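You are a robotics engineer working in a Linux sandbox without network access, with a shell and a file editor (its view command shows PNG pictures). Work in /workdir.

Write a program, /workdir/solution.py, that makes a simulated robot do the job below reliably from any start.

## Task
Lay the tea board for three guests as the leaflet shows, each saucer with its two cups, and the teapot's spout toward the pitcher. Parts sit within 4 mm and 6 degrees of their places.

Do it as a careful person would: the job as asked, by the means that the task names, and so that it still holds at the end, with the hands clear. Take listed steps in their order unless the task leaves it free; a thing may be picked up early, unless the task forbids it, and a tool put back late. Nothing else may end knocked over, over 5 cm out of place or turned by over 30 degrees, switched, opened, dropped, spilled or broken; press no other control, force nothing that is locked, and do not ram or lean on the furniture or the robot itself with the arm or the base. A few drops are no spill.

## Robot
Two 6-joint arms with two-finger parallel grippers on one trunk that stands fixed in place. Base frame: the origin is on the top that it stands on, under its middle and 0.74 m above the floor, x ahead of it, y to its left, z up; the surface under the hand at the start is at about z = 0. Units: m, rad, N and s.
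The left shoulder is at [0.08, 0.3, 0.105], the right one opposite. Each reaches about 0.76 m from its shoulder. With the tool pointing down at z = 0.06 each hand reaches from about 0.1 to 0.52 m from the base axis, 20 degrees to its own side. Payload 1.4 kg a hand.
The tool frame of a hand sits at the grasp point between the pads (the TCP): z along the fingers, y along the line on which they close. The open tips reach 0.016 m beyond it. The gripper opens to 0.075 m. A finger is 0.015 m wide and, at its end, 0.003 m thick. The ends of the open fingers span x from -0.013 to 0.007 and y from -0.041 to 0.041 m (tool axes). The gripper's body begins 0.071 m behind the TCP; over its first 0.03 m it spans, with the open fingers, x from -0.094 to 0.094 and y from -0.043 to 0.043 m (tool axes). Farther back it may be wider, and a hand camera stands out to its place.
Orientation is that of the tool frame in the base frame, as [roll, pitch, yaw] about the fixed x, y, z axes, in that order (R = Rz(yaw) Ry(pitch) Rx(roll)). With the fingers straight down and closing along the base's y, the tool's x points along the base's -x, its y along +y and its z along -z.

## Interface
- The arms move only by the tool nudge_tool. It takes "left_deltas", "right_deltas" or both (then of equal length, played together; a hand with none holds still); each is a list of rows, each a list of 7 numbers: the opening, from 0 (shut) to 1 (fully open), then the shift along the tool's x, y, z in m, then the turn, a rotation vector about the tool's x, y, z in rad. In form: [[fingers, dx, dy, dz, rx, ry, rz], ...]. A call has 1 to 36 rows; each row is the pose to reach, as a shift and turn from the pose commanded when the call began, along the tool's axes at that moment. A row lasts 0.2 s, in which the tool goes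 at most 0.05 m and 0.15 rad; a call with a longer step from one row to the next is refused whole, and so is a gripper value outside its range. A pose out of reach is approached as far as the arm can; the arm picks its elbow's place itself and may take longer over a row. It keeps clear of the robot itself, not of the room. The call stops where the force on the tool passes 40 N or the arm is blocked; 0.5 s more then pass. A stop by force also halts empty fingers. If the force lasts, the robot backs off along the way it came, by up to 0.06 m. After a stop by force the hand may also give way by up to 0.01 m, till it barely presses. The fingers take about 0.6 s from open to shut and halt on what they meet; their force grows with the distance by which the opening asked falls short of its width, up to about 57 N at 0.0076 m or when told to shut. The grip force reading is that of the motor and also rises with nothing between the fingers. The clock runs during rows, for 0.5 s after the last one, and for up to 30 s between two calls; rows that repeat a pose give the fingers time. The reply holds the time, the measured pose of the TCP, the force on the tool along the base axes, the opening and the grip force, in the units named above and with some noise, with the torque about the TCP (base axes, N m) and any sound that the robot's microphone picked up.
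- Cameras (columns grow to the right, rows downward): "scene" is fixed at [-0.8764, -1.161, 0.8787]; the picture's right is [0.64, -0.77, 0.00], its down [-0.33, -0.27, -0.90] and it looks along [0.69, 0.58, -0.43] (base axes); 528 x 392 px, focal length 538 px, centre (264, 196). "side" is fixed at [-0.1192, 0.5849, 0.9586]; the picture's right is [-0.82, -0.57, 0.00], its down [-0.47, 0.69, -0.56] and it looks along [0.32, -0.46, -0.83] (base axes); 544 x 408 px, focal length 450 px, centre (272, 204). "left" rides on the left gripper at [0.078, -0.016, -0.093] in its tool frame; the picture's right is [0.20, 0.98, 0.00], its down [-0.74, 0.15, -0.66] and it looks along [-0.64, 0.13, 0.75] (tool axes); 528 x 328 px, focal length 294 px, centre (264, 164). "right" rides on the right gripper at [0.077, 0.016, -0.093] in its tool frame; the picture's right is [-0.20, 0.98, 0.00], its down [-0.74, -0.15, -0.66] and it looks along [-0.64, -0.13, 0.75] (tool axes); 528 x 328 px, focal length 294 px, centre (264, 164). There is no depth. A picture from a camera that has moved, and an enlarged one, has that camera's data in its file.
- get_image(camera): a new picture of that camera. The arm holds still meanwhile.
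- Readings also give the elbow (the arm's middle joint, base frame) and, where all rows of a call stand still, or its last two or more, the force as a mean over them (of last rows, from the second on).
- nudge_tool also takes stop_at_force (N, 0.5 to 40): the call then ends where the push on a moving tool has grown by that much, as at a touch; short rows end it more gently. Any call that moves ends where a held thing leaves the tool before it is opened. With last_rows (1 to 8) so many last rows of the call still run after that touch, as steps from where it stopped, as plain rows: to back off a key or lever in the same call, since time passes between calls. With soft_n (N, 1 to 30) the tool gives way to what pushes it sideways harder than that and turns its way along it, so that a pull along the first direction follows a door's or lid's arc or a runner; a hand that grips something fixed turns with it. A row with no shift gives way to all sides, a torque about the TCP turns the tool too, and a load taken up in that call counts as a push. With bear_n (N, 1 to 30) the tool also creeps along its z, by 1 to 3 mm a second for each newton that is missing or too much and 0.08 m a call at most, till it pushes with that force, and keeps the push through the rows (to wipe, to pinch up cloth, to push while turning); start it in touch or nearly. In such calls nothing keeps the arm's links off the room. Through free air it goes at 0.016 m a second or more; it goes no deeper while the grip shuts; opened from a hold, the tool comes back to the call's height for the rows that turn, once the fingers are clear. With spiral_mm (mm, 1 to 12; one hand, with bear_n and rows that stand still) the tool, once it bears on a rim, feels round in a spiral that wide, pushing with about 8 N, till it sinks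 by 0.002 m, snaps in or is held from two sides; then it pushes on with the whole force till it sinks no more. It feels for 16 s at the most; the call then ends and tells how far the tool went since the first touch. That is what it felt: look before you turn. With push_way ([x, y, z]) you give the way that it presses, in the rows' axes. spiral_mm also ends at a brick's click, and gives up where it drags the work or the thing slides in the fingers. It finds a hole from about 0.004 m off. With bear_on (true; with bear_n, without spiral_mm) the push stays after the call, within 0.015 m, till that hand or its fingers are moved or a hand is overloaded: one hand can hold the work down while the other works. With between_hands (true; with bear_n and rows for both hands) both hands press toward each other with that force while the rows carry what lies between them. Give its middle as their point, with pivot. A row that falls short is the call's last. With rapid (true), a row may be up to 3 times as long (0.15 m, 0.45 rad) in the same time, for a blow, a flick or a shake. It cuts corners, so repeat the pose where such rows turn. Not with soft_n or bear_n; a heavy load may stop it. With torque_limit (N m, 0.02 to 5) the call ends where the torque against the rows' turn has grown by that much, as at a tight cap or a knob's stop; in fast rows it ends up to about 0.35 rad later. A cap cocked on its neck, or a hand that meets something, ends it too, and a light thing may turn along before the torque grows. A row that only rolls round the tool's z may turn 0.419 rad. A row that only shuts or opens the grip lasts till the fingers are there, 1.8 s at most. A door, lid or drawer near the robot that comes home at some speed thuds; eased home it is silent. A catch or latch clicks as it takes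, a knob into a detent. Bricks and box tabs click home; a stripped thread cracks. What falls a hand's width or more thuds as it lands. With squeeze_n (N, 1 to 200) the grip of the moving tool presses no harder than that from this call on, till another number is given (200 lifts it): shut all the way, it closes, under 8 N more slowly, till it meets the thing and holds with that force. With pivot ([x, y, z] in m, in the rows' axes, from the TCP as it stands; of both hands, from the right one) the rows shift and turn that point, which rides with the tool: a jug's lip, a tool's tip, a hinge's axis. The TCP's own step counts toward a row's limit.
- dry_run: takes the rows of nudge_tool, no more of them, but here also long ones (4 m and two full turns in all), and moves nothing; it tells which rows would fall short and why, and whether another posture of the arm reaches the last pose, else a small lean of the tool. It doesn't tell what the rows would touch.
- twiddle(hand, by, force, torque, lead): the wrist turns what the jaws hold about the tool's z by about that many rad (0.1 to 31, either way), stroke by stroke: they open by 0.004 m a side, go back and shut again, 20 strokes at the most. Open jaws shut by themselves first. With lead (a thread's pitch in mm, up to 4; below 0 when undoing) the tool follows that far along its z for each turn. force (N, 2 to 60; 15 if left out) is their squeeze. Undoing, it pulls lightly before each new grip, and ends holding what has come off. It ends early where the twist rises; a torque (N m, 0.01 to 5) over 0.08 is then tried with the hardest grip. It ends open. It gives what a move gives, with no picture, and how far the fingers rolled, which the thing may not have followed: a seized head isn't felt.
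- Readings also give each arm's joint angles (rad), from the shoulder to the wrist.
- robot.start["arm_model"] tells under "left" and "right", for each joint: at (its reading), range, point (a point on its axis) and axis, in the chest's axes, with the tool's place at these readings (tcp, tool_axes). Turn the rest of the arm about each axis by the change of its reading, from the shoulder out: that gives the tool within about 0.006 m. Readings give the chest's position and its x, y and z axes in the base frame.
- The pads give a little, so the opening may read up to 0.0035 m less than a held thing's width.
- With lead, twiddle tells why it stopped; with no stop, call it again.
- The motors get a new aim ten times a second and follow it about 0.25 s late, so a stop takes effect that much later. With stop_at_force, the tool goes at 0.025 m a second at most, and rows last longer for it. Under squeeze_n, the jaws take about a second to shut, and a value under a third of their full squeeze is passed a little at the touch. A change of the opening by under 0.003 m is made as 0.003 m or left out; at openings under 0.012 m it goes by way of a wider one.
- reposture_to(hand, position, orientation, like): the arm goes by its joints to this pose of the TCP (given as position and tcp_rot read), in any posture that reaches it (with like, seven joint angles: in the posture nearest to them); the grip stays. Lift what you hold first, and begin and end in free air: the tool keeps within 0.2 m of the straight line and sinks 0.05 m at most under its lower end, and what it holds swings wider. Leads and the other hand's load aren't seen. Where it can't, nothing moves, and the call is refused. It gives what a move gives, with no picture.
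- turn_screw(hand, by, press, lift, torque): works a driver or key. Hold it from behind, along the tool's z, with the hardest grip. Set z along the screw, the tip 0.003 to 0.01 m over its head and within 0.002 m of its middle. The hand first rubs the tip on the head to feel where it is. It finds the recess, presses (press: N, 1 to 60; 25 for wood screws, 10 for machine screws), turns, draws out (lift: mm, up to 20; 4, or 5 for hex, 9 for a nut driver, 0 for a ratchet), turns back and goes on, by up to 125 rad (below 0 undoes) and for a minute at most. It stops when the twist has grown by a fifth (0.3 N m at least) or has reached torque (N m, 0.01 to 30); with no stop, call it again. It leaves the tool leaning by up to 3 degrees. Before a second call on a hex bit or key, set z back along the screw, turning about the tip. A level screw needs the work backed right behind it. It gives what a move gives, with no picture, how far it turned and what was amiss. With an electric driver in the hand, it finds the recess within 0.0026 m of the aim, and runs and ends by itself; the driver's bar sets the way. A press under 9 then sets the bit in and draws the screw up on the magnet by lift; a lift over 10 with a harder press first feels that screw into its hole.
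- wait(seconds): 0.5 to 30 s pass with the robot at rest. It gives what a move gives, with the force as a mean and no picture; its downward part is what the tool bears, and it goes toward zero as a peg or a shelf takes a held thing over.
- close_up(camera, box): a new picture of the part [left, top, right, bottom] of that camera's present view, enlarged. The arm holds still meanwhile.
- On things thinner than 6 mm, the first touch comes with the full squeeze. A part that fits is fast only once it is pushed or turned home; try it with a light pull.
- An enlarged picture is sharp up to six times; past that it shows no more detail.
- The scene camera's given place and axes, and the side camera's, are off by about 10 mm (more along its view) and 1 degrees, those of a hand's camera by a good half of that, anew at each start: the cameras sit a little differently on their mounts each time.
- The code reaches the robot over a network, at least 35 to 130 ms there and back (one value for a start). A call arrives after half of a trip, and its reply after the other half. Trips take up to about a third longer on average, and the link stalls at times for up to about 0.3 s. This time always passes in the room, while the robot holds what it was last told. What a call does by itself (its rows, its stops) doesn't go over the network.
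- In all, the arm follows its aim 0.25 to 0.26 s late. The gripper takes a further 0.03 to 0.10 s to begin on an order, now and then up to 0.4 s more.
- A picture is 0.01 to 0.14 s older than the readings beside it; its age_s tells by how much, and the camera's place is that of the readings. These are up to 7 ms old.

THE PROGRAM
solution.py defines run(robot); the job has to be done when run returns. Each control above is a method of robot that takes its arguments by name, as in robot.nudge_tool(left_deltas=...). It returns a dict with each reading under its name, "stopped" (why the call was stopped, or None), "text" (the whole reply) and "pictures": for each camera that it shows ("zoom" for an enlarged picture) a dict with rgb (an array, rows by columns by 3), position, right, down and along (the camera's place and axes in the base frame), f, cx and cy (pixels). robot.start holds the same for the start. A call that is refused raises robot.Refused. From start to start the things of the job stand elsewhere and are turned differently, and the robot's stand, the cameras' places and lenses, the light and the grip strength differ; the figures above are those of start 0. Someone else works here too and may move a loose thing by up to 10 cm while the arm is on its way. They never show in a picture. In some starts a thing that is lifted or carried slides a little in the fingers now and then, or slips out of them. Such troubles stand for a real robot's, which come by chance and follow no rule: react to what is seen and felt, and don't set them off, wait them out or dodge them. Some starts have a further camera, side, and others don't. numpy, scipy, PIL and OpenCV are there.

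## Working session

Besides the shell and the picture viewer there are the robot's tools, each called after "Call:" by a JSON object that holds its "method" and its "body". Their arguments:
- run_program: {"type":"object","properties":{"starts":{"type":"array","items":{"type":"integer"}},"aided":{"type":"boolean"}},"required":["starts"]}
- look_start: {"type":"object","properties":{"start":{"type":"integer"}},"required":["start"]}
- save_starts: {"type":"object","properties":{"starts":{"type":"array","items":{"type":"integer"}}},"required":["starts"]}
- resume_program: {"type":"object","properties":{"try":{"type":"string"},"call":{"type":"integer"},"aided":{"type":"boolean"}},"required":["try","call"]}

Start 0 reads:
time: 0.0
left_position: [0.3986, 0.2971, 0.1327]
left_tcp_rot: [-3.136, 0.004, -3.138]
left_ft_force: [-1.3, 0.1, -0.3]
left_torque: [-0.01, -0.02, 0.0]
left_finger_gap: 0.0751
left_gripper_force: 0.1
left_joint angles: [0.005, 0.435, 0.0, 1.262, 1.442, 1.566, 0.007]
left_elbow: [0.191, 0.2991, 0.345]
right_position: [0.3976, -0.2977, 0.131]
right_tcp_rot: [3.138, 0.0, 3.138]
right_ft_force: [-0.6, 0.8, 0.1]
right_torque: [0.01, -0.02, 0.01]
right_finger_gap: 0.0751
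right_gripper_force: 0.0
right_joint angles: [0.003, 0.433, 0.0, 1.272, 1.436, 1.567, 0.007]
right_elbow: [0.191, -0.299, 0.3453]
chest position: [-0.0, -0.0001, 0.1052]
chest axes: [[1.0, 0.0, 0.0], [0.0, 1.0, 0.0], [0.0, 0.0, 1.0]]
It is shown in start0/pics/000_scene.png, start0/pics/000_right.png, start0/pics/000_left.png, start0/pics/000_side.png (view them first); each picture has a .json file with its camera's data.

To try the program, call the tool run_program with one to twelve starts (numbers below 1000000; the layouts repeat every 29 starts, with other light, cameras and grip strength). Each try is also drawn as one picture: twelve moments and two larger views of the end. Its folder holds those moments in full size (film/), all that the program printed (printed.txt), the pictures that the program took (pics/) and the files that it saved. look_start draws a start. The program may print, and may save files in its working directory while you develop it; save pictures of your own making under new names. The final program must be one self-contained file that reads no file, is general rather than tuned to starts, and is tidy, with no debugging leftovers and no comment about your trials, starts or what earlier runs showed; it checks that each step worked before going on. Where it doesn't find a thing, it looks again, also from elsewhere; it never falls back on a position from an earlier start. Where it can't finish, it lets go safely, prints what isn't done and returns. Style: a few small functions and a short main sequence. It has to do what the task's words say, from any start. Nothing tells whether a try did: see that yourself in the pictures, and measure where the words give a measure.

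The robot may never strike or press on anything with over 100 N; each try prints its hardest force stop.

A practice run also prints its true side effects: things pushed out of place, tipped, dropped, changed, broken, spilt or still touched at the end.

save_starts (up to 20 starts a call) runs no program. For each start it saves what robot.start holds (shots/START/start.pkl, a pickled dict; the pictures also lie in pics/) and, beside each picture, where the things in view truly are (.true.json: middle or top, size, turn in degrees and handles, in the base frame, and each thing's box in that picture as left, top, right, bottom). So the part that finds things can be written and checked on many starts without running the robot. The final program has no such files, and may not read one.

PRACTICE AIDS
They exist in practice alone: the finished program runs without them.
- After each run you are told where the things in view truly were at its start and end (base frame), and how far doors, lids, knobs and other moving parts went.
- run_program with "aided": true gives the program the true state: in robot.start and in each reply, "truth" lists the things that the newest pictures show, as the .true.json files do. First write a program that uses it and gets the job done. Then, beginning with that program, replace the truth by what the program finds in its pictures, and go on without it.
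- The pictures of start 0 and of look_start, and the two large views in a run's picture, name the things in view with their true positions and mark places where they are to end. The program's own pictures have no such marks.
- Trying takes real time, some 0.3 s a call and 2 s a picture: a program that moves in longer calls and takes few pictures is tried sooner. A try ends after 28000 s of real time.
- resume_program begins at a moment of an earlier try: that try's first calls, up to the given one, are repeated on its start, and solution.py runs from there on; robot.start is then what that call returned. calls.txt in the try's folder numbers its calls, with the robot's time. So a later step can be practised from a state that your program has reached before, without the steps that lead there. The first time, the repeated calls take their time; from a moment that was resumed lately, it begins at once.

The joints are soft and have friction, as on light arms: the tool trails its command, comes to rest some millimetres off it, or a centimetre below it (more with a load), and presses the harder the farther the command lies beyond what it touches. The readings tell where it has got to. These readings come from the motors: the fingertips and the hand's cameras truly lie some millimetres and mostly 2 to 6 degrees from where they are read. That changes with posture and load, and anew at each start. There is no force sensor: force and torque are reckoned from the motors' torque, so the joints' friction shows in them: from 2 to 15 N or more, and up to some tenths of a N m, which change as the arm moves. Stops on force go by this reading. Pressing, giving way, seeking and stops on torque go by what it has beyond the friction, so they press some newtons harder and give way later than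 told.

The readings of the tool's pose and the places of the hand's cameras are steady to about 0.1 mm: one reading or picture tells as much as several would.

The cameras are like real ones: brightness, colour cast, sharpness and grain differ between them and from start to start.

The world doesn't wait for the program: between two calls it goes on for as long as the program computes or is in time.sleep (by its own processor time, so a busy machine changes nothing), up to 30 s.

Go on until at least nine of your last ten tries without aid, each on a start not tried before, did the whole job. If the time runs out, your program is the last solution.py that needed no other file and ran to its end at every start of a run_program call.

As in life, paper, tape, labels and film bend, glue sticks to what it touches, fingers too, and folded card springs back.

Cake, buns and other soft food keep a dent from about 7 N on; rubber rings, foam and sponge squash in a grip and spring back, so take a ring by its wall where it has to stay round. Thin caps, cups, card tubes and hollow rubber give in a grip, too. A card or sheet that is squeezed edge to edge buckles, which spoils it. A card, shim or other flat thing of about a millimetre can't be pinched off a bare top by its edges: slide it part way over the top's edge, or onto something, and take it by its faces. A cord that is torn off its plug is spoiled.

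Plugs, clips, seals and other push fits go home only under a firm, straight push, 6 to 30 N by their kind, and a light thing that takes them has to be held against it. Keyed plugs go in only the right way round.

```bash
cd /workdir; ls -laR . | head -100; nproc; free -g; python3 -c "import numpy, scipy, cv2, PIL; print(numpy.__version__, scipy.__version__, cv2.__version__, PIL.__version__)"; python3 --version
```

```text
.:
total 16
drwxr-xr-x  4 agent agent 4096 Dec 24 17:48 .
drwxr-xr-x 22 root  root  4096 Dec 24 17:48 ..
drwxr-xr-x  2 agent agent 4096 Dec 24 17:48 pics
drwxr-xr-x  3 agent agent 4096 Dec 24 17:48 start0

./pics:
total 8
drwxr-xr-x 2 agent agent 4096 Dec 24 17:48 .
drwxr-xr-x 4 agent agent 4096 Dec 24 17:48 ..

./start0:
total 12
drwxr-xr-x 3 agent agent 4096 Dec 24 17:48 .
drwxr-xr-x 4 agent agent 4096 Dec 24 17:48 ..
drwxr-xr-x 2 agent agent 4096 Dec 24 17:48 pics

./start0/pics:
total 1156
drwxr-xr-x 2 agent agent   4096 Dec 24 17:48 .
drwxr-xr-x 3 agent agent   4096 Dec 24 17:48 ..
-rw-r--r-- 1 agent agent    199 Jan  1  1970 000_left.json
-rw-r--r-- 1 agent agent 240301 Jan  1  1970 000_left.png
-rw-r--r-- 1 agent agent    196 Jan  1  1970 000_right.json
-rw-r--r-- 1 agent agent 254905 Jan  1  1970 000_right.png
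-rw-r--r-- 1 agent agent    199 Jan  1  1970 000_scene.json
-rw-r--r-- 1 agent agent 317238 Jan  1  1970 000_scene.png
-rw-r--r-- 1 agent agent    197 Jan  1  1970 000_side.json
-rw-r--r-- 1 agent agent 338653 Jan  1  1970 000_side.png
2
               total        used        free      shared  buff/cache   available
Mem:               3           0           3           0           0           3
Swap:              0           0           0
2.3.5 1.16.1 4.12.0 12.3.0
Python 3.13.15
```

View /workdir/start0/pics/000_scene.png

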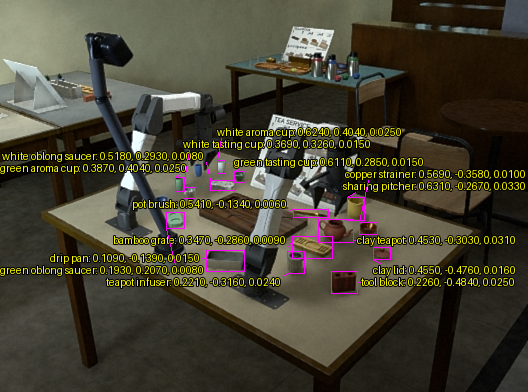

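View /workdir/start0/pics/000_side.png

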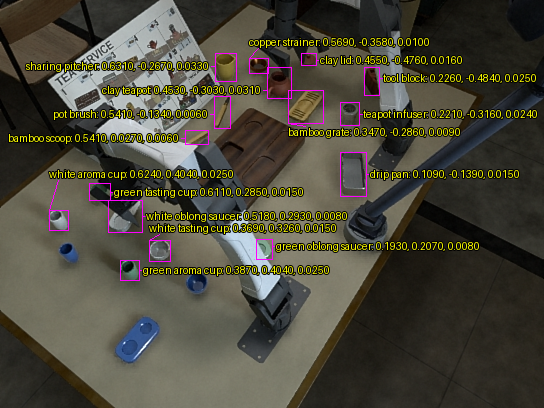

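View /workdir/start0/pics/000_left.png

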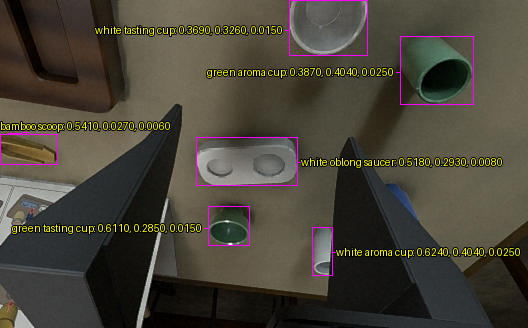

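View /workdir/start0/pics/000_right.png

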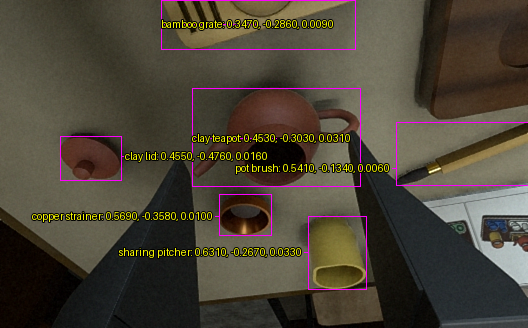

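Call:
{"method": "save_starts", "body": {"starts": [0,1,2,3,4,5,6,7,8,9,10,11,12,13,14]}}

```text
shots/0: start.pkl, pics/000_scene.true.json, pics/000_right.true.json, pics/000_left.true.json, pics/000_side.true.json
shots/1: start.pkl, pics/000_scene.true.json, pics/000_right.true.json, pics/000_left.true.json, pics/000_side.true.json
shots/2: start.pkl, pics/000_scene.true.json, pics/000_right.true.json, pics/000_left.true.json, pics/000_side.true.json
shots/3: start.pkl, pics/000_scene.true.json, pics/000_right.true.json, pics/000_left.true.json, pics/000_side.true.json
shots/4: start.pkl, pics/000_scene.true.json, pics/000_right.true.json, pics/000_left.true.json, pics/000_side.true.json
shots/5: start.pkl, pics/000_scene.true.json, pics/000_right.true.json, pics/000_left.true.json, pics/000_side.true.json
shots/6: start.pkl, pics/000_scene.true.json, pics/000_right.true.json, pics/000_left.true.json, pics/000_side.true.json
shots/7: start.pkl, pics/000_scene.true.json, pics/000_right.true.json, pics/000_left.true.json, pics/000_side.true.json
shots/8: start.pkl, pics/000_scene.true.json, pics/000_right.true.json, pics/000_left.true.json, pics/000_side.true.json
shots/9: start.pkl, pics/000_scene.true.json, pics/000_right.true.json, pics/000_left.true.json, pics/000_side.true.json
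shots/10: start.pkl, pics/000_scene.true.json, pics/000_right.true.json, pics/000_left.true.json, pics/000_side.true.json
shots/11: start.pkl, pics/000_scene.true.json, pics/000_right.true.json, pics/000_left.true.json, pics/000_side.true.json
shots/12: start.pkl, pics/000_scene.true.json, pics/000_right.true.json, pics/000_left.true.json, pics/000_side.true.json
shots/13: start.pkl, pics/000_scene.true.json, pics/000_right.true.json, pics/000_left.true.json, pics/000_side.true.json
shots/14: start.pkl, pics/000_scene.true.json, pics/000_right.true.json, pics/000_left.true.json, pics/000_side.true.json
```

```bash
cd /workdir; cat start0/pics/*.json; ls -R shots | head -40
```

```text
{"position": [0.3211, 0.2806, 0.2262], "right": [-0.2075, 0.9782, -0.0076], "down": [0.7359, 0.1612, 0.6577], "along": [0.6446, 0.1308, -0.7532], "f": 294.5, "cx": 264.0, "cy": 164.0, "age_s": 0.038}{"position": [0.32, -0.281, 0.2243], "right": [0.2046, 0.9789, 0.0023], "down": [0.7384, -0.156, 0.6561], "along": [0.6426, -0.1325, -0.7547], "f": 294.5, "cx": 264.0, "cy": 164.0, "age_s": 0.051}{"position": [-0.8764, -1.161, 0.8787], "right": [0.6437, -0.7652, 0.0], "down": [-0.3268, -0.2749, -0.9042], "along": [0.6919, 0.5821, -0.4271], "f": 538.5, "cx": 264.0, "cy": 196.0, "age_s": 0.041}{"position": [-0.1192, 0.5849, 0.9586], "right": [-0.8244, -0.566, 0.0], "down": [-0.4702, 0.685, -0.5565], "along": [0.315, -0.4588, -0.8308], "f": 449.5, "cx": 272.0, "cy": 204.0, "age_s": 0.046}shots:
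0
1
10
11
12
13
14
2
3
4
5
6
7
8
9

shots/0:
pics
start.pkl

shots/0/pics:
000_left.json
000_left.png
000_left.true.json
000_right.json
000_right.png
000_right.true.json
000_scene.json
000_scene.png
000_scene.true.json
000_side.json
000_side.png
000_side.true.json

shots/1:
pics
start.pkl

shots/1/pics:
```

Call:
{"method": "save_starts", "body": {"starts": [15,16,17,18,19,20,21,22,23,24,25,26,27,28]}}

```text
shots/15: start.pkl, pics/000_scene.true.json, pics/000_right.true.json, pics/000_left.true.json, pics/000_side.true.json
shots/16: start.pkl, pics/000_scene.true.json, pics/000_right.true.json, pics/000_left.true.json, pics/000_side.true.json
shots/17: start.pkl, pics/000_scene.true.json, pics/000_right.true.json, pics/000_left.true.json, pics/000_side.true.json
shots/18: start.pkl, pics/000_scene.true.json, pics/000_right.true.json, pics/000_left.true.json, pics/000_side.true.json
shots/19: start.pkl, pics/000_scene.true.json, pics/000_right.true.json, pics/000_left.true.json, pics/000_side.true.json
shots/20: start.pkl, pics/000_scene.true.json, pics/000_right.true.json, pics/000_left.true.json, pics/000_side.true.json
shots/21: start.pkl, pics/000_scene.true.json, pics/000_right.true.json, pics/000_left.true.json, pics/000_side.true.json
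shots/22: start.pkl, pics/000_scene.true.json, pics/000_right.true.json, pics/000_left.true.json, pics/000_side.true.json
shots/23: start.pkl, pics/000_scene.true.json, pics/000_right.true.json, pics/000_left.true.json, pics/000_side.true.json
shots/24: start.pkl, pics/000_scene.true.json, pics/000_right.true.json, pics/000_left.true.json, pics/000_side.true.json
shots/25: start.pkl, pics/000_scene.true.json, pics/000_right.true.json, pics/000_left.true.json, pics/000_side.true.json
shots/26: start.pkl, pics/000_scene.true.json, pics/000_right.true.json, pics/000_left.true.json, pics/000_side.true.json
shots/27: start.pkl, pics/000_scene.true.json, pics/000_right.true.json, pics/000_left.true.json, pics/000_side.true.json
shots/28: start.pkl, pics/000_scene.true.json, pics/000_right.true.json, pics/000_left.true.json, pics/000_side.true.json
```

```bash
cd /workdir; for c in scene side left right; do echo $c; cat shots/0/pics/000_$c.true.json; echo; done; python3 -c "
import pickle
s=pickle.load(open('shots/0/start.pkl','rb'))
for k,v in s.items():
    if k=='pictures':
        for c,p in v.items(): print(c,{a:(b if a!='rgb' else b.shape) for a,b in p.items()})
    else: print(k,repr(v))
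"
```

```text
scene
{"time_s": 0.0, "things": [{"name": "drip pan", "centre": [0.109, -0.139, 0.015], "size": [0.124, 0.058, 0.03], "yaw": -58.0, "tilt": 0, "foot_top_z": [0.0, 0.03], "box": [206, 250, 244, 271]}, {"name": "bamboo grate", "centre": [0.347, -0.286, 0.009], "size": [0.124, 0.058, 0.018], "yaw": -87.0, "tilt": 0, "foot_top_z": [0.0, 0.018], "box": [292, 236, 332, 258]}, {"name": "clay teapot", "centre": [0.453, -0.303, 0.031], "size": [0.137, 0.075, 0.061], "yaw": -87.0, "tilt": 0, "foot_top_z": [0.0, 0.061], "box": [318, 219, 353, 242]}, {"name": "teapot infuser", "centre": [0.221, -0.316, 0.024], "size": [0.052, 0.052, 0.048], "yaw": -46.0, "tilt": 0, "foot_top_z": [0.0, 0.048], "box": [287, 251, 304, 273]}, {"name": "clay lid", "centre": [0.455, -0.476, 0.016], "size": [0.052, 0.052, 0.032], "yaw": 39.0, "tilt": 0, "foot_top_z": [0.0, 0.032], "box": [373, 247, 390, 259]}, {"name": "sharing pitcher", "centre": [0.631, -0.267, 0.033], "size": [0.057, 0.057, 0.066], "yaw": 41.0, "tilt": 0, "foot_top_z": [0.0, 0.066], "box": [347, 197, 364, 220]}, {"name": "copper strainer", "centre": [0.569, -0.358, 0.01], "size": [0.058, 0.058, 0.019], "yaw": -78.0, "tilt": 0, "foot_top_z": [0.0, 0.019], "box": [359, 222, 377, 234]}, {"name": "tool block", "centre": [0.226, -0.484, 0.025], "size": [0.03, 0.066, 0.05], "yaw": -129.0, "tilt": 0, "foot_top_z": [0.0, 0.05], "box": [331, 271, 357, 293]}, {"name": "bamboo scoop", "centre": [0.541, 0.027, 0.006], "size": [0.022, 0.012, 0.138], "yaw": -14.0, "tilt": 90, "foot_top_z": [0.0, 0.012]}, {"name": "pot brush", "centre": [0.541, -0.134, 0.006], "size": [0.012, 0.012, 0.13], "yaw": -160.0, "tilt": 90, "foot_top_z": [0.0, 0.012], "box": [293, 209, 328, 217]}, {"name": "green oblong saucer", "centre": [0.193, 0.207, 0.008],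 "size": [0.098, 0.05, 0.015], "yaw": -120.0, "tilt": 0, "foot_top_z": [0.0, 0.015], "box": [166, 212, 184, 228]}, {"name": "green tasting cup", "centre": [0.611, 0.285, 0.015], "size": [0.047, 0.045, 0.03], "yaw": 112.0, "tilt": 0, "foot_top_z": [0.0, 0.03], "box": [234, 171, 245, 182]}, {"name": "green aroma cup", "centre": [0.387, 0.404, 0.025], "size": [0.032, 0.03, 0.05], "yaw": -120.0, "tilt": 0, "foot_top_z": [0.0, 0.05], "box": [175, 177, 184, 191]}, {"name": "white oblong saucer", "centre": [0.518, 0.293, 0.008], "size": [0.098, 0.05, 0.015], "yaw": 106.0, "tilt": 0, "foot_top_z": [0.0, 0.015], "box": [210, 180, 235, 190]}, {"name": "white tasting cup", "centre": [0.369, 0.326, 0.015], "size": [0.047, 0.045, 0.03], "yaw": 76.0, "tilt": 0, "foot_top_z": [0.0, 0.03], "box": [183, 187, 195, 198]}, {"name": "white aroma cup", "centre": [0.624, 0.404, 0.025], "size": [0.032, 0.03, 0.05], "yaw": 13.0, "tilt": 0, "foot_top_z": [0.0, 0.05], "box": [217, 160, 225, 173]}]}
side
{"time_s": 0.0, "things": [{"name": "drip pan", "centre": [0.109, -0.139, 0.015], "size": [0.124, 0.058, 0.03], "yaw": -58.0, "tilt": 0, "foot_top_z": [0.0, 0.03], "box": [340, 152, 366, 196]}, {"name": "bamboo grate", "centre": [0.347, -0.286, 0.009], "size": [0.124, 0.058, 0.018], "yaw": -87.0, "tilt": 0, "foot_top_z": [0.0, 0.018], "box": [288, 90, 323, 123]}, {"name": "clay teapot", "centre": [0.453, -0.303, 0.031], "size": [0.137, 0.075, 0.061], "yaw": -87.0, "tilt": 0, "foot_top_z": [0.0, 0.061], "box": [267, 67, 291, 98]}, {"name": "teapot infuser", "centre": [0.221, -0.316, 0.024], "size": [0.052, 0.052, 0.048], "yaw": -46.0, "tilt": 0, "foot_top_z": [0.0, 0.048], "box": [340, 102, 359, 125]}, {"name": "clay lid", "centre": [0.455, -0.476, 0.016], "size": [0.052, 0.052, 0.032], "yaw": 39.0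, "tilt": 0, "foot_top_z": [0.0, 0.032], "box": [301, 53, 316, 65]}, {"name": "sharing pitcher", "centre": [0.631, -0.267, 0.033], "size": [0.057, 0.057, 0.066], "yaw": 41.0, "tilt": 0, "foot_top_z": [0.0, 0.066], "box": [215, 53, 236, 81]}, {"name": "copper strainer", "centre": [0.569, -0.358, 0.01], "size": [0.058, 0.058, 0.019], "yaw": -78.0, "tilt": 0, "foot_top_z": [0.0, 0.019], "box": [249, 58, 268, 73]}, {"name": "tool block", "centre": [0.226, -0.484, 0.025], "size": [0.03, 0.066, 0.05], "yaw": -129.0, "tilt": 0, "foot_top_z": [0.0, 0.05], "box": [364, 67, 379, 95]}, {"name": "bamboo scoop", "centre": [0.541, 0.027, 0.006], "size": [0.022, 0.012, 0.138], "yaw": -14.0, "tilt": 90, "foot_top_z": [0.0, 0.012], "box": [185, 130, 208, 144]}, {"name": "pot brush", "centre": [0.541, -0.134, 0.006], "size": [0.012, 0.012, 0.13], "yaw": -160.0, "tilt": 90, "foot_top_z": [0.0, 0.012], "box": [214, 96, 230, 128]}, {"name": "green oblong saucer", "centre": [0.193, 0.207, 0.008], "size": [0.098, 0.05, 0.015], "yaw": -120.0, "tilt": 0, "foot_top_z": [0.0, 0.015], "box": [256, 239, 272, 259]}, {"name": "green tasting cup", "centre": [0.611, 0.285, 0.015], "size": [0.047, 0.045, 0.03], "yaw": 112.0, "tilt": 0, "foot_top_z": [0.0, 0.03], "box": [89, 183, 110, 200]}, {"name": "green aroma cup", "centre": [0.387, 0.404, 0.025], "size": [0.032, 0.03, 0.05], "yaw": -120.0, "tilt": 0, "foot_top_z": [0.0, 0.05], "box": [120, 260, 139, 280]}, {"name": "white oblong saucer", "centre": [0.518, 0.293, 0.008], "size": [0.098, 0.05, 0.015], "yaw": 106.0, "tilt": 0, "foot_top_z": [0.0, 0.015], "box": [108, 200, 142, 232]}, {"name": "white tasting cup", "centre": [0.369, 0.326, 0.015], "size": [0.047, 0.045, 0.03], "yaw": 76.0, "tilt": 0, "foot_top_z": [0.0, 0.03], "box": [149, 240, 170, 261]},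 {"name": "white aroma cup", "centre": [0.624, 0.404, 0.025], "size": [0.032, 0.03, 0.05], "yaw": 13.0, "tilt": 0, "foot_top_z": [0.0, 0.05], "box": [49, 210, 68, 230]}]}
left
{"time_s": 0.0, "things": [{"name": "drip pan", "centre": [0.109, -0.139, 0.015], "size": [0.124, 0.058, 0.03], "yaw": -58.0, "tilt": 0, "foot_top_z": [0.0, 0.03]}, {"name": "bamboo grate", "centre": [0.347, -0.286, 0.009], "size": [0.124, 0.058, 0.018], "yaw": -87.0, "tilt": 0, "foot_top_z": [0.0, 0.018]}, {"name": "clay teapot", "centre": [0.453, -0.303, 0.031], "size": [0.137, 0.075, 0.061], "yaw": -87.0, "tilt": 0, "foot_top_z": [0.0, 0.061]}, {"name": "teapot infuser", "centre": [0.221, -0.316, 0.024], "size": [0.052, 0.052, 0.048], "yaw": -46.0, "tilt": 0, "foot_top_z": [0.0, 0.048]}, {"name": "clay lid", "centre": [0.455, -0.476, 0.016], "size": [0.052, 0.052, 0.032], "yaw": 39.0, "tilt": 0, "foot_top_z": [0.0, 0.032]}, {"name": "sharing pitcher", "centre": [0.631, -0.267, 0.033], "size": [0.057, 0.057, 0.066], "yaw": 41.0, "tilt": 0, "foot_top_z": [0.0, 0.066]}, {"name": "copper strainer", "centre": [0.569, -0.358, 0.01], "size": [0.058, 0.058, 0.019], "yaw": -78.0, "tilt": 0, "foot_top_z": [0.0, 0.019]}, {"name": "tool block", "centre": [0.226, -0.484, 0.025], "size": [0.03, 0.066, 0.05], "yaw": -129.0, "tilt": 0, "foot_top_z": [0.0, 0.05]}, {"name": "bamboo scoop", "centre": [0.541, 0.027, 0.006], "size": [0.022, 0.012, 0.138], "yaw": -14.0, "tilt": 90, "foot_top_z": [0.0, 0.012], "box": [0, 134, 57, 164]}, {"name": "pot brush", "centre": [0.541, -0.134, 0.006], "size": [0.012, 0.012, 0.13], "yaw": -160.0, "tilt": 90, "foot_top_z": [0.0, 0.012]}, {"name": "green oblong saucer", "centre": [0.193, 0.207, 0.008], "size": [0.098, 0.05, 0.015], "yaw": -120.0, "tilt": 0, "foot_top_z": [0.0, 0.015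]}, {"name": "green tasting cup", "centre": [0.611, 0.285, 0.015], "size": [0.047, 0.045, 0.03], "yaw": 112.0, "tilt": 0, "foot_top_z": [0.0, 0.03], "box": [208, 206, 249, 245]}, {"name": "green aroma cup", "centre": [0.387, 0.404, 0.025], "size": [0.032, 0.03, 0.05], "yaw": -120.0, "tilt": 0, "foot_top_z": [0.0, 0.05], "box": [400, 36, 473, 104]}, {"name": "white oblong saucer", "centre": [0.518, 0.293, 0.008], "size": [0.098, 0.05, 0.015], "yaw": 106.0, "tilt": 0, "foot_top_z": [0.0, 0.015], "box": [196, 137, 297, 185]}, {"name": "white tasting cup", "centre": [0.369, 0.326, 0.015], "size": [0.047, 0.045, 0.03], "yaw": 76.0, "tilt": 0, "foot_top_z": [0.0, 0.03], "box": [289, 0, 367, 55]}, {"name": "white aroma cup", "centre": [0.624, 0.404, 0.025], "size": [0.032, 0.03, 0.05], "yaw": 13.0, "tilt": 0, "foot_top_z": [0.0, 0.05], "box": [312, 227, 332, 275]}]}
right
{"time_s": 0.0, "things": [{"name": "drip pan", "centre": [0.109, -0.139, 0.015], "size": [0.124, 0.058, 0.03], "yaw": -58.0, "tilt": 0, "foot_top_z": [0.0, 0.03]}, {"name": "bamboo grate", "centre": [0.347, -0.286, 0.009], "size": [0.124, 0.058, 0.018], "yaw": -87.0, "tilt": 0, "foot_top_z": [0.0, 0.018], "box": [161, 0, 355, 49]}, {"name": "clay teapot", "centre": [0.453, -0.303, 0.031], "size": [0.137, 0.075, 0.061], "yaw": -87.0, "tilt": 0, "foot_top_z": [0.0, 0.061], "box": [192, 88, 360, 186]}, {"name": "teapot infuser", "centre": [0.221, -0.316, 0.024], "size": [0.052, 0.052, 0.048], "yaw": -46.0, "tilt": 0, "foot_top_z": [0.0, 0.048]}, {"name": "clay lid", "centre": [0.455, -0.476, 0.016], "size": [0.052, 0.052, 0.032], "yaw": 39.0, "tilt": 0, "foot_top_z": [0.0, 0.032], "box": [60, 136, 121, 180]}, {"name": "sharing pitcher", "centre": [0.631, -0.267, 0.033], "size": [0.057, 0.057, 0.066], "yaw": 41.0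, "tilt": 0, "foot_top_z": [0.0, 0.066], "box": [308, 216, 366, 289]}, {"name": "copper strainer", "centre": [0.569, -0.358, 0.01], "size": [0.058, 0.058, 0.019], "yaw": -78.0, "tilt": 0, "foot_top_z": [0.0, 0.019], "box": [219, 194, 271, 235]}, {"name": "tool block", "centre": [0.226, -0.484, 0.025], "size": [0.03, 0.066, 0.05], "yaw": -129.0, "tilt": 0, "foot_top_z": [0.0, 0.05]}, {"name": "bamboo scoop", "centre": [0.541, 0.027, 0.006], "size": [0.022, 0.012, 0.138], "yaw": -14.0, "tilt": 90, "foot_top_z": [0.0, 0.012]}, {"name": "pot brush", "centre": [0.541, -0.134, 0.006], "size": [0.012, 0.012, 0.13], "yaw": -160.0, "tilt": 90, "foot_top_z": [0.0, 0.012], "box": [396, 122, 528, 185]}, {"name": "green oblong saucer", "centre": [0.193, 0.207, 0.008], "size": [0.098, 0.05, 0.015], "yaw": -120.0, "tilt": 0, "foot_top_z": [0.0, 0.015]}, {"name": "green tasting cup", "centre": [0.611, 0.285, 0.015], "size": [0.047, 0.045, 0.03], "yaw": 112.0, "tilt": 0, "foot_top_z": [0.0, 0.03]}, {"name": "green aroma cup", "centre": [0.387, 0.404, 0.025], "size": [0.032, 0.03, 0.05], "yaw": -120.0, "tilt": 0, "foot_top_z": [0.0, 0.05]}, {"name": "white oblong saucer", "centre": [0.518, 0.293, 0.008], "size": [0.098, 0.05, 0.015], "yaw": 106.0, "tilt": 0, "foot_top_z": [0.0, 0.015]}, {"name": "white tasting cup", "centre": [0.369, 0.326, 0.015], "size": [0.047, 0.045, 0.03], "yaw": 76.0, "tilt": 0, "foot_top_z": [0.0, 0.03]}, {"name": "white aroma cup", "centre": [0.624, 0.404, 0.025], "size": [0.032, 0.03, 0.05], "yaw": 13.0, "tilt": 0, "foot_top_z": [0.0, 0.05]}]}
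stopped None
text 'time: 0.0\nleft_position: [0.3986, 0.2971, 0.1327]\nleft_tcp_rot: [-3.136, 0.004, -3.138]\nleft_ft_force: [-1.3, 0.1, -0.3]\nleft_torque: [-0.01, -0.02, 0.0]\nleft_finger_gap: 0.0751\nleft_gripper_force: 0.1\nleft_joint angles: [0.005, 0.435, 0.0, 1.262, 1.442, 1.566, 0.007]\nleft_elbow: [0.191, 0.2991, 0.345]\nright_position: [0.3976, -0.2977, 0.131]\nright_tcp_rot: [3.138, 0.0, 3.138]\nright_ft_force: [-0.6, 0.8, 0.1]\nright_torque: [0.01, -0.02, 0.01]\nright_finger_gap: 0.0751\nright_gripper_force: 0.0\nright_joint angles: [0.003, 0.433, 0.0, 1.272, 1.436, 1.567, 0.007]\nright_elbow: [0.191, -0.299, 0.3453]\nchest position: [-0.0, -0.0001, 0.1052]\nchest axes: [[1.0, 0.0, 0.0], [0.0, 1.0, 0.0], [0.0, 0.0, 1.0]]'
time 0.0
left_position [0.3986, 0.2971, 0.1327]
left_tcp_rot [-3.136, 0.004, -3.138]
left_ft_force [-1.3, 0.1, -0.3]
left_torque [-0.01, -0.02, 0.0]
left_finger_gap 0.0751
left_gripper_force 0.1
left_joint angles [0.005, 0.435, 0.0, 1.262, 1.442, 1.566, 0.007]
left_elbow [0.191, 0.2991, 0.345]
right_position [0.3976, -0.2977, 0.131]
right_tcp_rot [3.138, 0.0, 3.138]
right_ft_force [-0.6, 0.8, 0.1]
right_torque [0.01, -0.02, 0.01]
right_finger_gap 0.0751
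right_gripper_force 0.0
right_joint angles [0.003, 0.433, 0.0, 1.272, 1.436, 1.567, 0.007]
right_elbow [0.191, -0.299, 0.3453]
chest position [-0.0, -0.0001, 0.1052]
chest axes [[1.0, 0.0, 0.0], [0.0, 1.0, 0.0], [0.0, 0.0, 1.0]]
scene {'position': array([-0.8764, -1.161 ,  0.8787]), 'right': array([ 0.6437, -0.7652,  0.    ]), 'down': array([-0.3268, -0.2749, -0.9042]), 'along': array([ 0.6919,  0.5821, -0.4271]), 'f': 538.5, 'cx': 264.0, 'cy': 196.0, 'age_s': 0.041, 'rgb': (392, 528, 3)}
right {'position': array([ 0.32  , -0.281 ,  0.2243]), 'right': array([0.2046, 0.9789, 0.0023]), 'down': array([ 0.7384, -0.156 ,  0.6561]), 'along': array([ 0.6426, -0.1325, -0.7547]), 'f': 294.5, 'cx': 264.0, 'cy': 164.0, 'age_s': 0.051, 'rgb': (328, 528, 3)}
left {'position': array([0.3211, 0.2806, 0.2262]), 'right': array([-0.2075,  0.9782, -0.0076]), 'down': array([0.7359, 0.1612, 0.6577]), 'along': array([ 0.6446,  0.1308, -0.7532]), 'f': 294.5, 'cx': 264.0, 'cy': 164.0, 'age_s': 0.038, 'rgb': (328, 528, 3)}
side {'position': array([-0.1192,  0.5849,  0.9586]), 'right': array([-0.8244, -0.566 ,  0.    ]), 'down': array([-0.4702,  0.685 , -0.5565]), 'along': array([ 0.315 , -0.4588, -0.8308]), 'f': 449.5, 'cx': 272.0, 'cy': 204.0, 'age_s': 0.046, 'rgb': (408, 544, 3)}
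arm_model {'left': {'at': [0.00436, 0.43424, 0.0, 1.26222, 1.44164, 1.56486, 0.00768], 'range': [[-2.58309, 3.01942], [-1.53589, 2.05949], [0.0, 0.0], [0.03491, 3.05433], [-1.53589, 1.53589], [0.03491, 3.10669], [-2.05949, 2.05949]], 'point': [[0.06, 0.3, -0.0409], [0.08, 0.2999, 0.0], [0.08, 0.2999, 0.0], [0.1911, 0.2994, 0.2395], [0.4417, 0.2983, 0.2683], [0.4814, 0.2981, 0.1945], [0.442, 0.2981, 0.159]], 'axis': [[0.0, 0.0, -1.0], [0.0044, 1.0, 0.0], [0.0, 0.0, 0.0], [0.0044, 1.0, 0.0], [0.0044, 1.0, 0.0], [1.0, -0.0044, 0.0034], [-0.0034, 0.006, 1.0]], 'slides': [False, False, False, False, False, False, False], 'tcp': [0.3985, 0.2972, 0.0279], 'tool_axes': [[-1.0, -0.0033, -0.0033], [-0.0032, 1.0, -0.006], [0.0034, -0.006, -1.0]]}, 'right': {'at': [0.00419, 0.43302, 0.0, 1.27147, 1.43693, 1.56696, 0.00768], 'range': [[-2.58309, 3.01942], [-1.53589, 2.05949], [0.0, 0.0], [0.03491, 3.05433], [-1.53589, 1.53589], [0.03491, 3.10669], [-2.05949, 2.05949]], 'point': [[0.06, -0.3, -0.0409], [0.08, -0.2999, 0.0], [0.08, -0.2999, 0.0], [0.1908, -0.2994, 0.2397], [0.4416, -0.2984, 0.2665], [0.4811, -0.2982, 0.1925], [0.4416, -0.2983, 0.1572]], 'axis': [[0.0, 0.0, 1.0], [-0.0042, 1.0, 0.0], [0.0, 0.0, 0.0], [-0.0042, 1.0, 0.0], [-0.0042, 1.0, 0.0], [-1.0, -0.0042, -0.0001], [0.0001, 0.0038, -1.0]], 'slides': [False, False, False, False, False, False, False], 'tcp': [0.3976, -0.2976, 0.0261], 'tool_axes': [[-1.0, 0.0035, -0.0001], [0.0035, 1.0, 0.0038], [0.0001, 0.0038, -1.0]]}}
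```

```bash
cd /workdir; mkdir -p dev; cat > dev/mont.py <<'E'
import pickle, numpy as np, cv2, sys
from PIL import Image
def load(i): return pickle.load(open(f'/workdir/shots/{i}/start.pkl','rb'))
def mont(ims, cols, w=None):
    h=max(i.shape[0] for i in ims); w=max(i.shape[1] for i in ims)
    rows=(len(ims)+cols-1)//cols
    M=np.zeros((rows*h,cols*w,3),np.uint8)
    for k,i in enumerate(ims):
        r,c=divmod(k,cols); M[r*h:r*h+i.shape[0],c*w:c*w+i.shape[1]]=i
    return M
if __name__=='__main__':
    for i in range(29):
        s=load(i)
        print(i,{c:(p['rgb'].shape[:2],p['f'],list(np.round(p['position'],2))) for c,p in s['pictures'].items()}, s['left_position'], s['right_position'])
    for k in range(0,29,9):
        Image.fromarray(mont([load(i)['pictures']['scene']['rgb'] for i in range(k,min(29,k+9))],3)).save(f'/workdir/dev/scene{k}.png')
E
python3 dev/mont.py | sed 's/np.float64//g'
```

```text
0 {'scene': ((392, 528), 538.5, [(-0.88), (-1.16), (0.88)]), 'right': ((328, 528), 294.5, [(0.32), (-0.28), (0.22)]), 'left': ((328, 528), 294.5, [(0.32), (0.28), (0.23)]), 'side': ((408, 544), 449.5, [(-0.12), (0.58), (0.96)])} [0.3986, 0.2971, 0.1327] [0.3976, -0.2977, 0.131]
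1 {'scene': ((392, 528), 538.5, [(0.91), (-1.21), (0.68)]), 'right': ((328, 528), 294.5, [(0.15), (-0.49), (0.22)]), 'left': ((328, 528), 294.5, [(0.32), (0.28), (0.23)]), 'side': ((408, 544), 560.5, [(-0.4), (-1.15), (1.36)])} [0.3987, 0.2979, 0.1322] [0.2216, -0.5073, 0.1313]
2 {'scene': ((392, 528), 411.3, [(-0.24), (0.84), (0.58)]), 'right': ((328, 528), 294.5, [(0.32), (-0.28), (0.22)]), 'left': ((328, 528), 294.5, [(0.32), (0.28), (0.22)]), 'side': ((408, 544), 376.3, [(0.93), (0.46), (0.88)])} [0.3984, 0.2972, 0.1312] [0.3991, -0.2973, 0.1306]
3 {'scene': ((392, 528), 467.8, [(0.66), (1.21), (0.45)]), 'right': ((328, 528), 294.5, [(0.32), (-0.28), (0.22)]), 'left': ((328, 528), 294.5, [(0.08), (0.52), (0.23)]), 'side': ((408, 544), 560.5, [(-0.2), (0.99), (1.33)])} [0.1584, 0.5398, 0.1334] [0.3991, -0.2974, 0.1306]
4 {'scene': ((392, 528), 538.5, [(-0.55), (1.85), (0.46)]), 'right': ((328, 528), 294.5, [(0.32), (-0.28), (0.22)]), 'left': ((328, 528), 294.5, [(0.08), (0.52), (0.23)]), 'side': ((408, 544), 560.5, [(-0.32), (0.98), (1.24)])} [0.1588, 0.5397, 0.1332] [0.3992, -0.2974, 0.1309]
5 {'scene': ((392, 528), 411.1, [(0.94), (0.77), (0.56)]), 'right': ((328, 528), 294.5, [(0.32), (-0.28), (0.22)]), 'left': ((328, 528), 294.5, [(0.12), (0.51), (0.23)]), 'side': ((408, 544), 560.5, [(-0.28), (-1.05), (1.41)])} [0.1917, 0.525, 0.1326] [0.3991, -0.2975, 0.1309]
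6 {'scene': ((392, 528), 538.5, [(-1.04), (-1.62), (1.09)]), 'right': ((328, 528), 294.5, [(0.32), (-0.28), (0.22)]), 'left': ((328, 528), 294.5, [(0.32), (0.28), (0.22)]), 'side': ((408, 544), 560.5, [(-0.11), (1.22), (1.33)])} [0.3969, 0.2978, 0.1216] [0.3998, -0.2974, 0.1306]
7 {'scene': ((392, 528), 463.9, [(0.68), (-1.09), (0.47)]), 'right': ((328, 528), 294.5, [(0.1), (-0.51), (0.22)]), 'left': ((328, 528), 294.5, [(0.32), (0.28), (0.22)]), 'side': ((408, 544), 414.3, [(-0.25), (0.46), (0.65)])} [0.3993, 0.2973, 0.1315] [0.1794, -0.5318, 0.1311]
8 {'scene': ((392, 528), 538.5, [(-0.97), (-1.81), (1.01)]), 'right': ((328, 528), 294.5, [(0.32), (-0.28), (0.22)]), 'left': ((328, 528), 294.5, [(0.32), (0.28), (0.23)]), 'side': ((408, 544), 394.0, [(0.94), (-0.45), (0.86)])} [0.399, 0.2971, 0.1319] [0.3984, -0.2978, 0.131]
9 {'scene': ((392, 528), 371.6, [(0.92), (1.02), (0.41)]), 'right': ((328, 528), 294.5, [(0.32), (-0.28), (0.22)]), 'left': ((328, 528), 294.5, [(0.08), (0.52), (0.23)]), 'side': ((408, 544), 475.1, [(0.06), (-0.72), (0.79)])} [0.1582, 0.5395, 0.1323] [0.3991, -0.2975, 0.1309]
10 {'scene': ((392, 528), 403.3, [(0.87), (0.99), (0.55)]), 'right': ((328, 528), 294.5, [(0.32), (-0.28), (0.22)]), 'left': ((328, 528), 294.5, [(0.01), (0.63), (0.23)]), 'side': ((408, 544), 372.6, [(-0.18), (0.72), (0.97)])} [0.0866, 0.6419, 0.1324] [0.3984, -0.2977, 0.1309]
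11 {'scene': ((392, 528), 538.5, [(0.77), (-1.48), (0.63)]), 'right': ((328, 528), 294.5, [(0.09), (-0.52), (0.22)]), 'left': ((328, 528), 294.5, [(0.32), (0.28), (0.22)]), 'side': ((408, 544), 422.1, [(-0.16), (0.3), (0.9)])} [0.3987, 0.2972, 0.1316] [0.1662, -0.5357, 0.1312]
12 {'scene': ((392, 528), 538.5, [(0.72), (-1.46), (0.6)]), 'right': ((328, 528), 294.5, [(0.08), (-0.52), (0.22)]), 'left': ((328, 528), 294.5, [(0.32), (0.28), (0.23)]), 'side': ((408, 544), 431.1, [(-0.24), (0.29), (0.9)])} [0.3969, 0.2975, 0.1322] [0.158, -0.5387, 0.1314]
13 {'scene': ((392, 528), 479.0, [(-0.19), (1.04), (0.49)]), 'right': ((328, 528), 294.5, [(0.32), (-0.28), (0.22)]), 'left': ((328, 528), 294.5, [(0.32), (0.28), (0.22)]), 'side': ((408, 544), 425.7, [(0.99), (0.53), (0.86)])} [0.3988, 0.2974, 0.1247] [0.3973, -0.2975, 0.13]
14 {'scene': ((392, 528), 446.5, [(-0.39), (-0.9), (0.48)]), 'right': ((328, 528), 294.5, [(0.13), (-0.5), (0.22)]), 'left': ((328, 528), 294.5, [(0.32), (0.28), (0.23)]), 'side': ((408, 544), 560.5, [(-0.21), (-1.35), (1.41)])} [0.3986, 0.2974, 0.132] [0.206, -0.5167, 0.1309]
15 {'scene': ((392, 528), 490.4, [(0.84), (0.9), (0.4)]), 'right': ((328, 528), 294.5, [(0.32), (-0.28), (0.22)]), 'left': ((328, 528), 294.5, [(0.1), (0.52), (0.23)]), 'side': ((408, 544), 560.5, [(-0.3), (-1.07), (1.34)])} [0.1728, 0.5335, 0.132] [0.3988, -0.2975, 0.1308]
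16 {'scene': ((392, 528), 538.5, [(0.94), (1.08), (0.57)]), 'right': ((328, 528), 294.5, [(0.32), (-0.28), (0.22)]), 'left': ((328, 528), 294.5, [(0.32), (0.28), (0.23)]), 'side': ((408, 544), 549.3, [(-0.15), (-0.7), (1.28)])} [0.3986, 0.2969, 0.1321] [0.3992, -0.2981, 0.131]
17 {'scene': ((392, 528), 538.5, [(-0.66), (-1.65), (0.76)]), 'right': ((328, 528), 294.5, [(0.32), (-0.28), (0.22)]), 'left': ((328, 528), 294.5, [(0.32), (0.28), (0.21)]), 'side': ((408, 544), 560.5, [(1.16), (-1.44), (1.14)])} [0.3995, 0.2972, 0.1171] [0.3974, -0.2982, 0.1311]
18 {'scene': ((392, 528), 538.5, [(-0.57), (-1.13), (0.53)]), 'right': ((328, 528), 294.5, [(0.32), (-0.28), (0.22)]), 'left': ((328, 528), 294.5, [(0.32), (0.28), (0.23)]), 'side': ((408, 544), 560.5, [(-0.3), (-0.76), (1.28)])} [0.399, 0.2975, 0.132] [0.3988, -0.2973, 0.1311]
19 {'scene': ((392, 528), 538.5, [(0.84), (1.31), (0.45)]), 'right': ((328, 528), 294.5, [(0.32), (-0.28), (0.22)]), 'left': ((328, 528), 294.5, [(0.16), (0.48), (0.22)]), 'side': ((408, 544), 560.5, [(-0.39), (-1.14), (1.32)])} [0.2363, 0.4956, 0.1221] [0.3983, -0.2976, 0.1311]
20 {'scene': ((392, 528), 538.5, [(0.98), (1.16), (0.62)]), 'right': ((328, 528), 294.5, [(0.32), (-0.28), (0.21)]), 'left': ((328, 528), 294.5, [(0.12), (0.5), (0.23)]), 'side': ((408, 544), 560.5, [(-0.1), (0.79), (1.28)])} [0.2028, 0.5199, 0.1338] [0.3995, -0.2977, 0.1196]
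21 {'scene': ((392, 528), 403.7, [(-0.51), (0.95), (0.4)]), 'right': ((328, 528), 294.5, [(0.32), (-0.28), (0.22)]), 'left': ((328, 528), 294.5, [(0.11), (0.61), (0.21)]), 'side': ((408, 544), 560.5, [(-0.34), (1.33), (1.5)])} [0.1874, 0.6262, 0.1151] [0.3982, -0.2979, 0.131]
22 {'scene': ((392, 528), 437.8, [(0.68), (-1.06), (0.53)]), 'right': ((328, 528), 294.5, [(0.08), (-0.52), (0.22)]), 'left': ((328, 528), 294.5, [(0.32), (0.28), (0.22)]), 'side': ((408, 544), 405.9, [(0.04), (-0.74), (0.99)])} [0.3991, 0.2975, 0.1318] [0.1589, -0.5393, 0.1308]
23 {'scene': ((392, 528), 538.5, [(-1.38), (2.21), (1.2)]), 'right': ((328, 528), 294.5, [(0.32), (-0.28), (0.22)]), 'left': ((328, 528), 294.5, [(0.12), (0.51), (0.23)]), 'side': ((408, 544), 505.4, [(-0.08), (1.05), (1.14)])} [0.196, 0.5233, 0.1323] [0.3989, -0.2973, 0.1311]
24 {'scene': ((392, 528), 438.7, [(-0.32), (-0.51), (0.59)]), 'right': ((328, 528), 294.5, [(0.32), (-0.28), (0.22)]), 'left': ((328, 528), 294.5, [(0.12), (0.6), (0.21)]), 'side': ((408, 544), 560.5, [(-0.34), (1.08), (1.56)])} [0.1983, 0.6225, 0.1196] [0.3987, -0.2975, 0.1311]
25 {'scene': ((392, 528), 538.5, [(-0.55), (-1.57), (0.84)]), 'right': ((328, 528), 294.5, [(0.11), (-0.51), (0.22)]), 'left': ((328, 528), 294.5, [(0.32), (0.28), (0.21)]), 'side': ((408, 544), 560.5, [(-0.41), (-1.25), (1.39)])} [0.3993, 0.2973, 0.117] [0.1838, -0.5284, 0.1313]
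26 {'scene': ((392, 528), 481.9, [(0.88), (0.85), (0.47)]), 'right': ((328, 528), 294.5, [(0.32), (-0.28), (0.22)]), 'left': ((328, 528), 294.5, [(0.17), (0.47), (0.23)]), 'side': ((408, 544), 560.5, [(-0.76), (-1.37), (1.5)])} [0.2434, 0.4898, 0.1327] [0.3985, -0.2976, 0.131]
27 {'scene': ((392, 528), 422.6, [(0.07), (-0.98), (0.35)]), 'right': ((328, 528), 294.5, [(0.32), (-0.28), (0.22)]), 'left': ((328, 528), 294.5, [(0.32), (0.28), (0.22)]), 'side': ((408, 544), 400.2, [(1.09), (-0.27), (0.7)])} [0.3992, 0.2972, 0.1297] [0.4, -0.2975, 0.1307]
28 {'scene': ((392, 528), 380.6, [(-0.3), (-0.77), (0.56)]), 'right': ((328, 528), 294.5, [(0.32), (-0.28), (0.22)]), 'left': ((328, 528), 294.5, [(0.32), (0.28), (0.23)]), 'side': ((408, 544), 427.3, [(0.08), (-0.58), (1.0)])} [0.3965, 0.2976, 0.1321] [0.3985, -0.2975, 0.1311]
```

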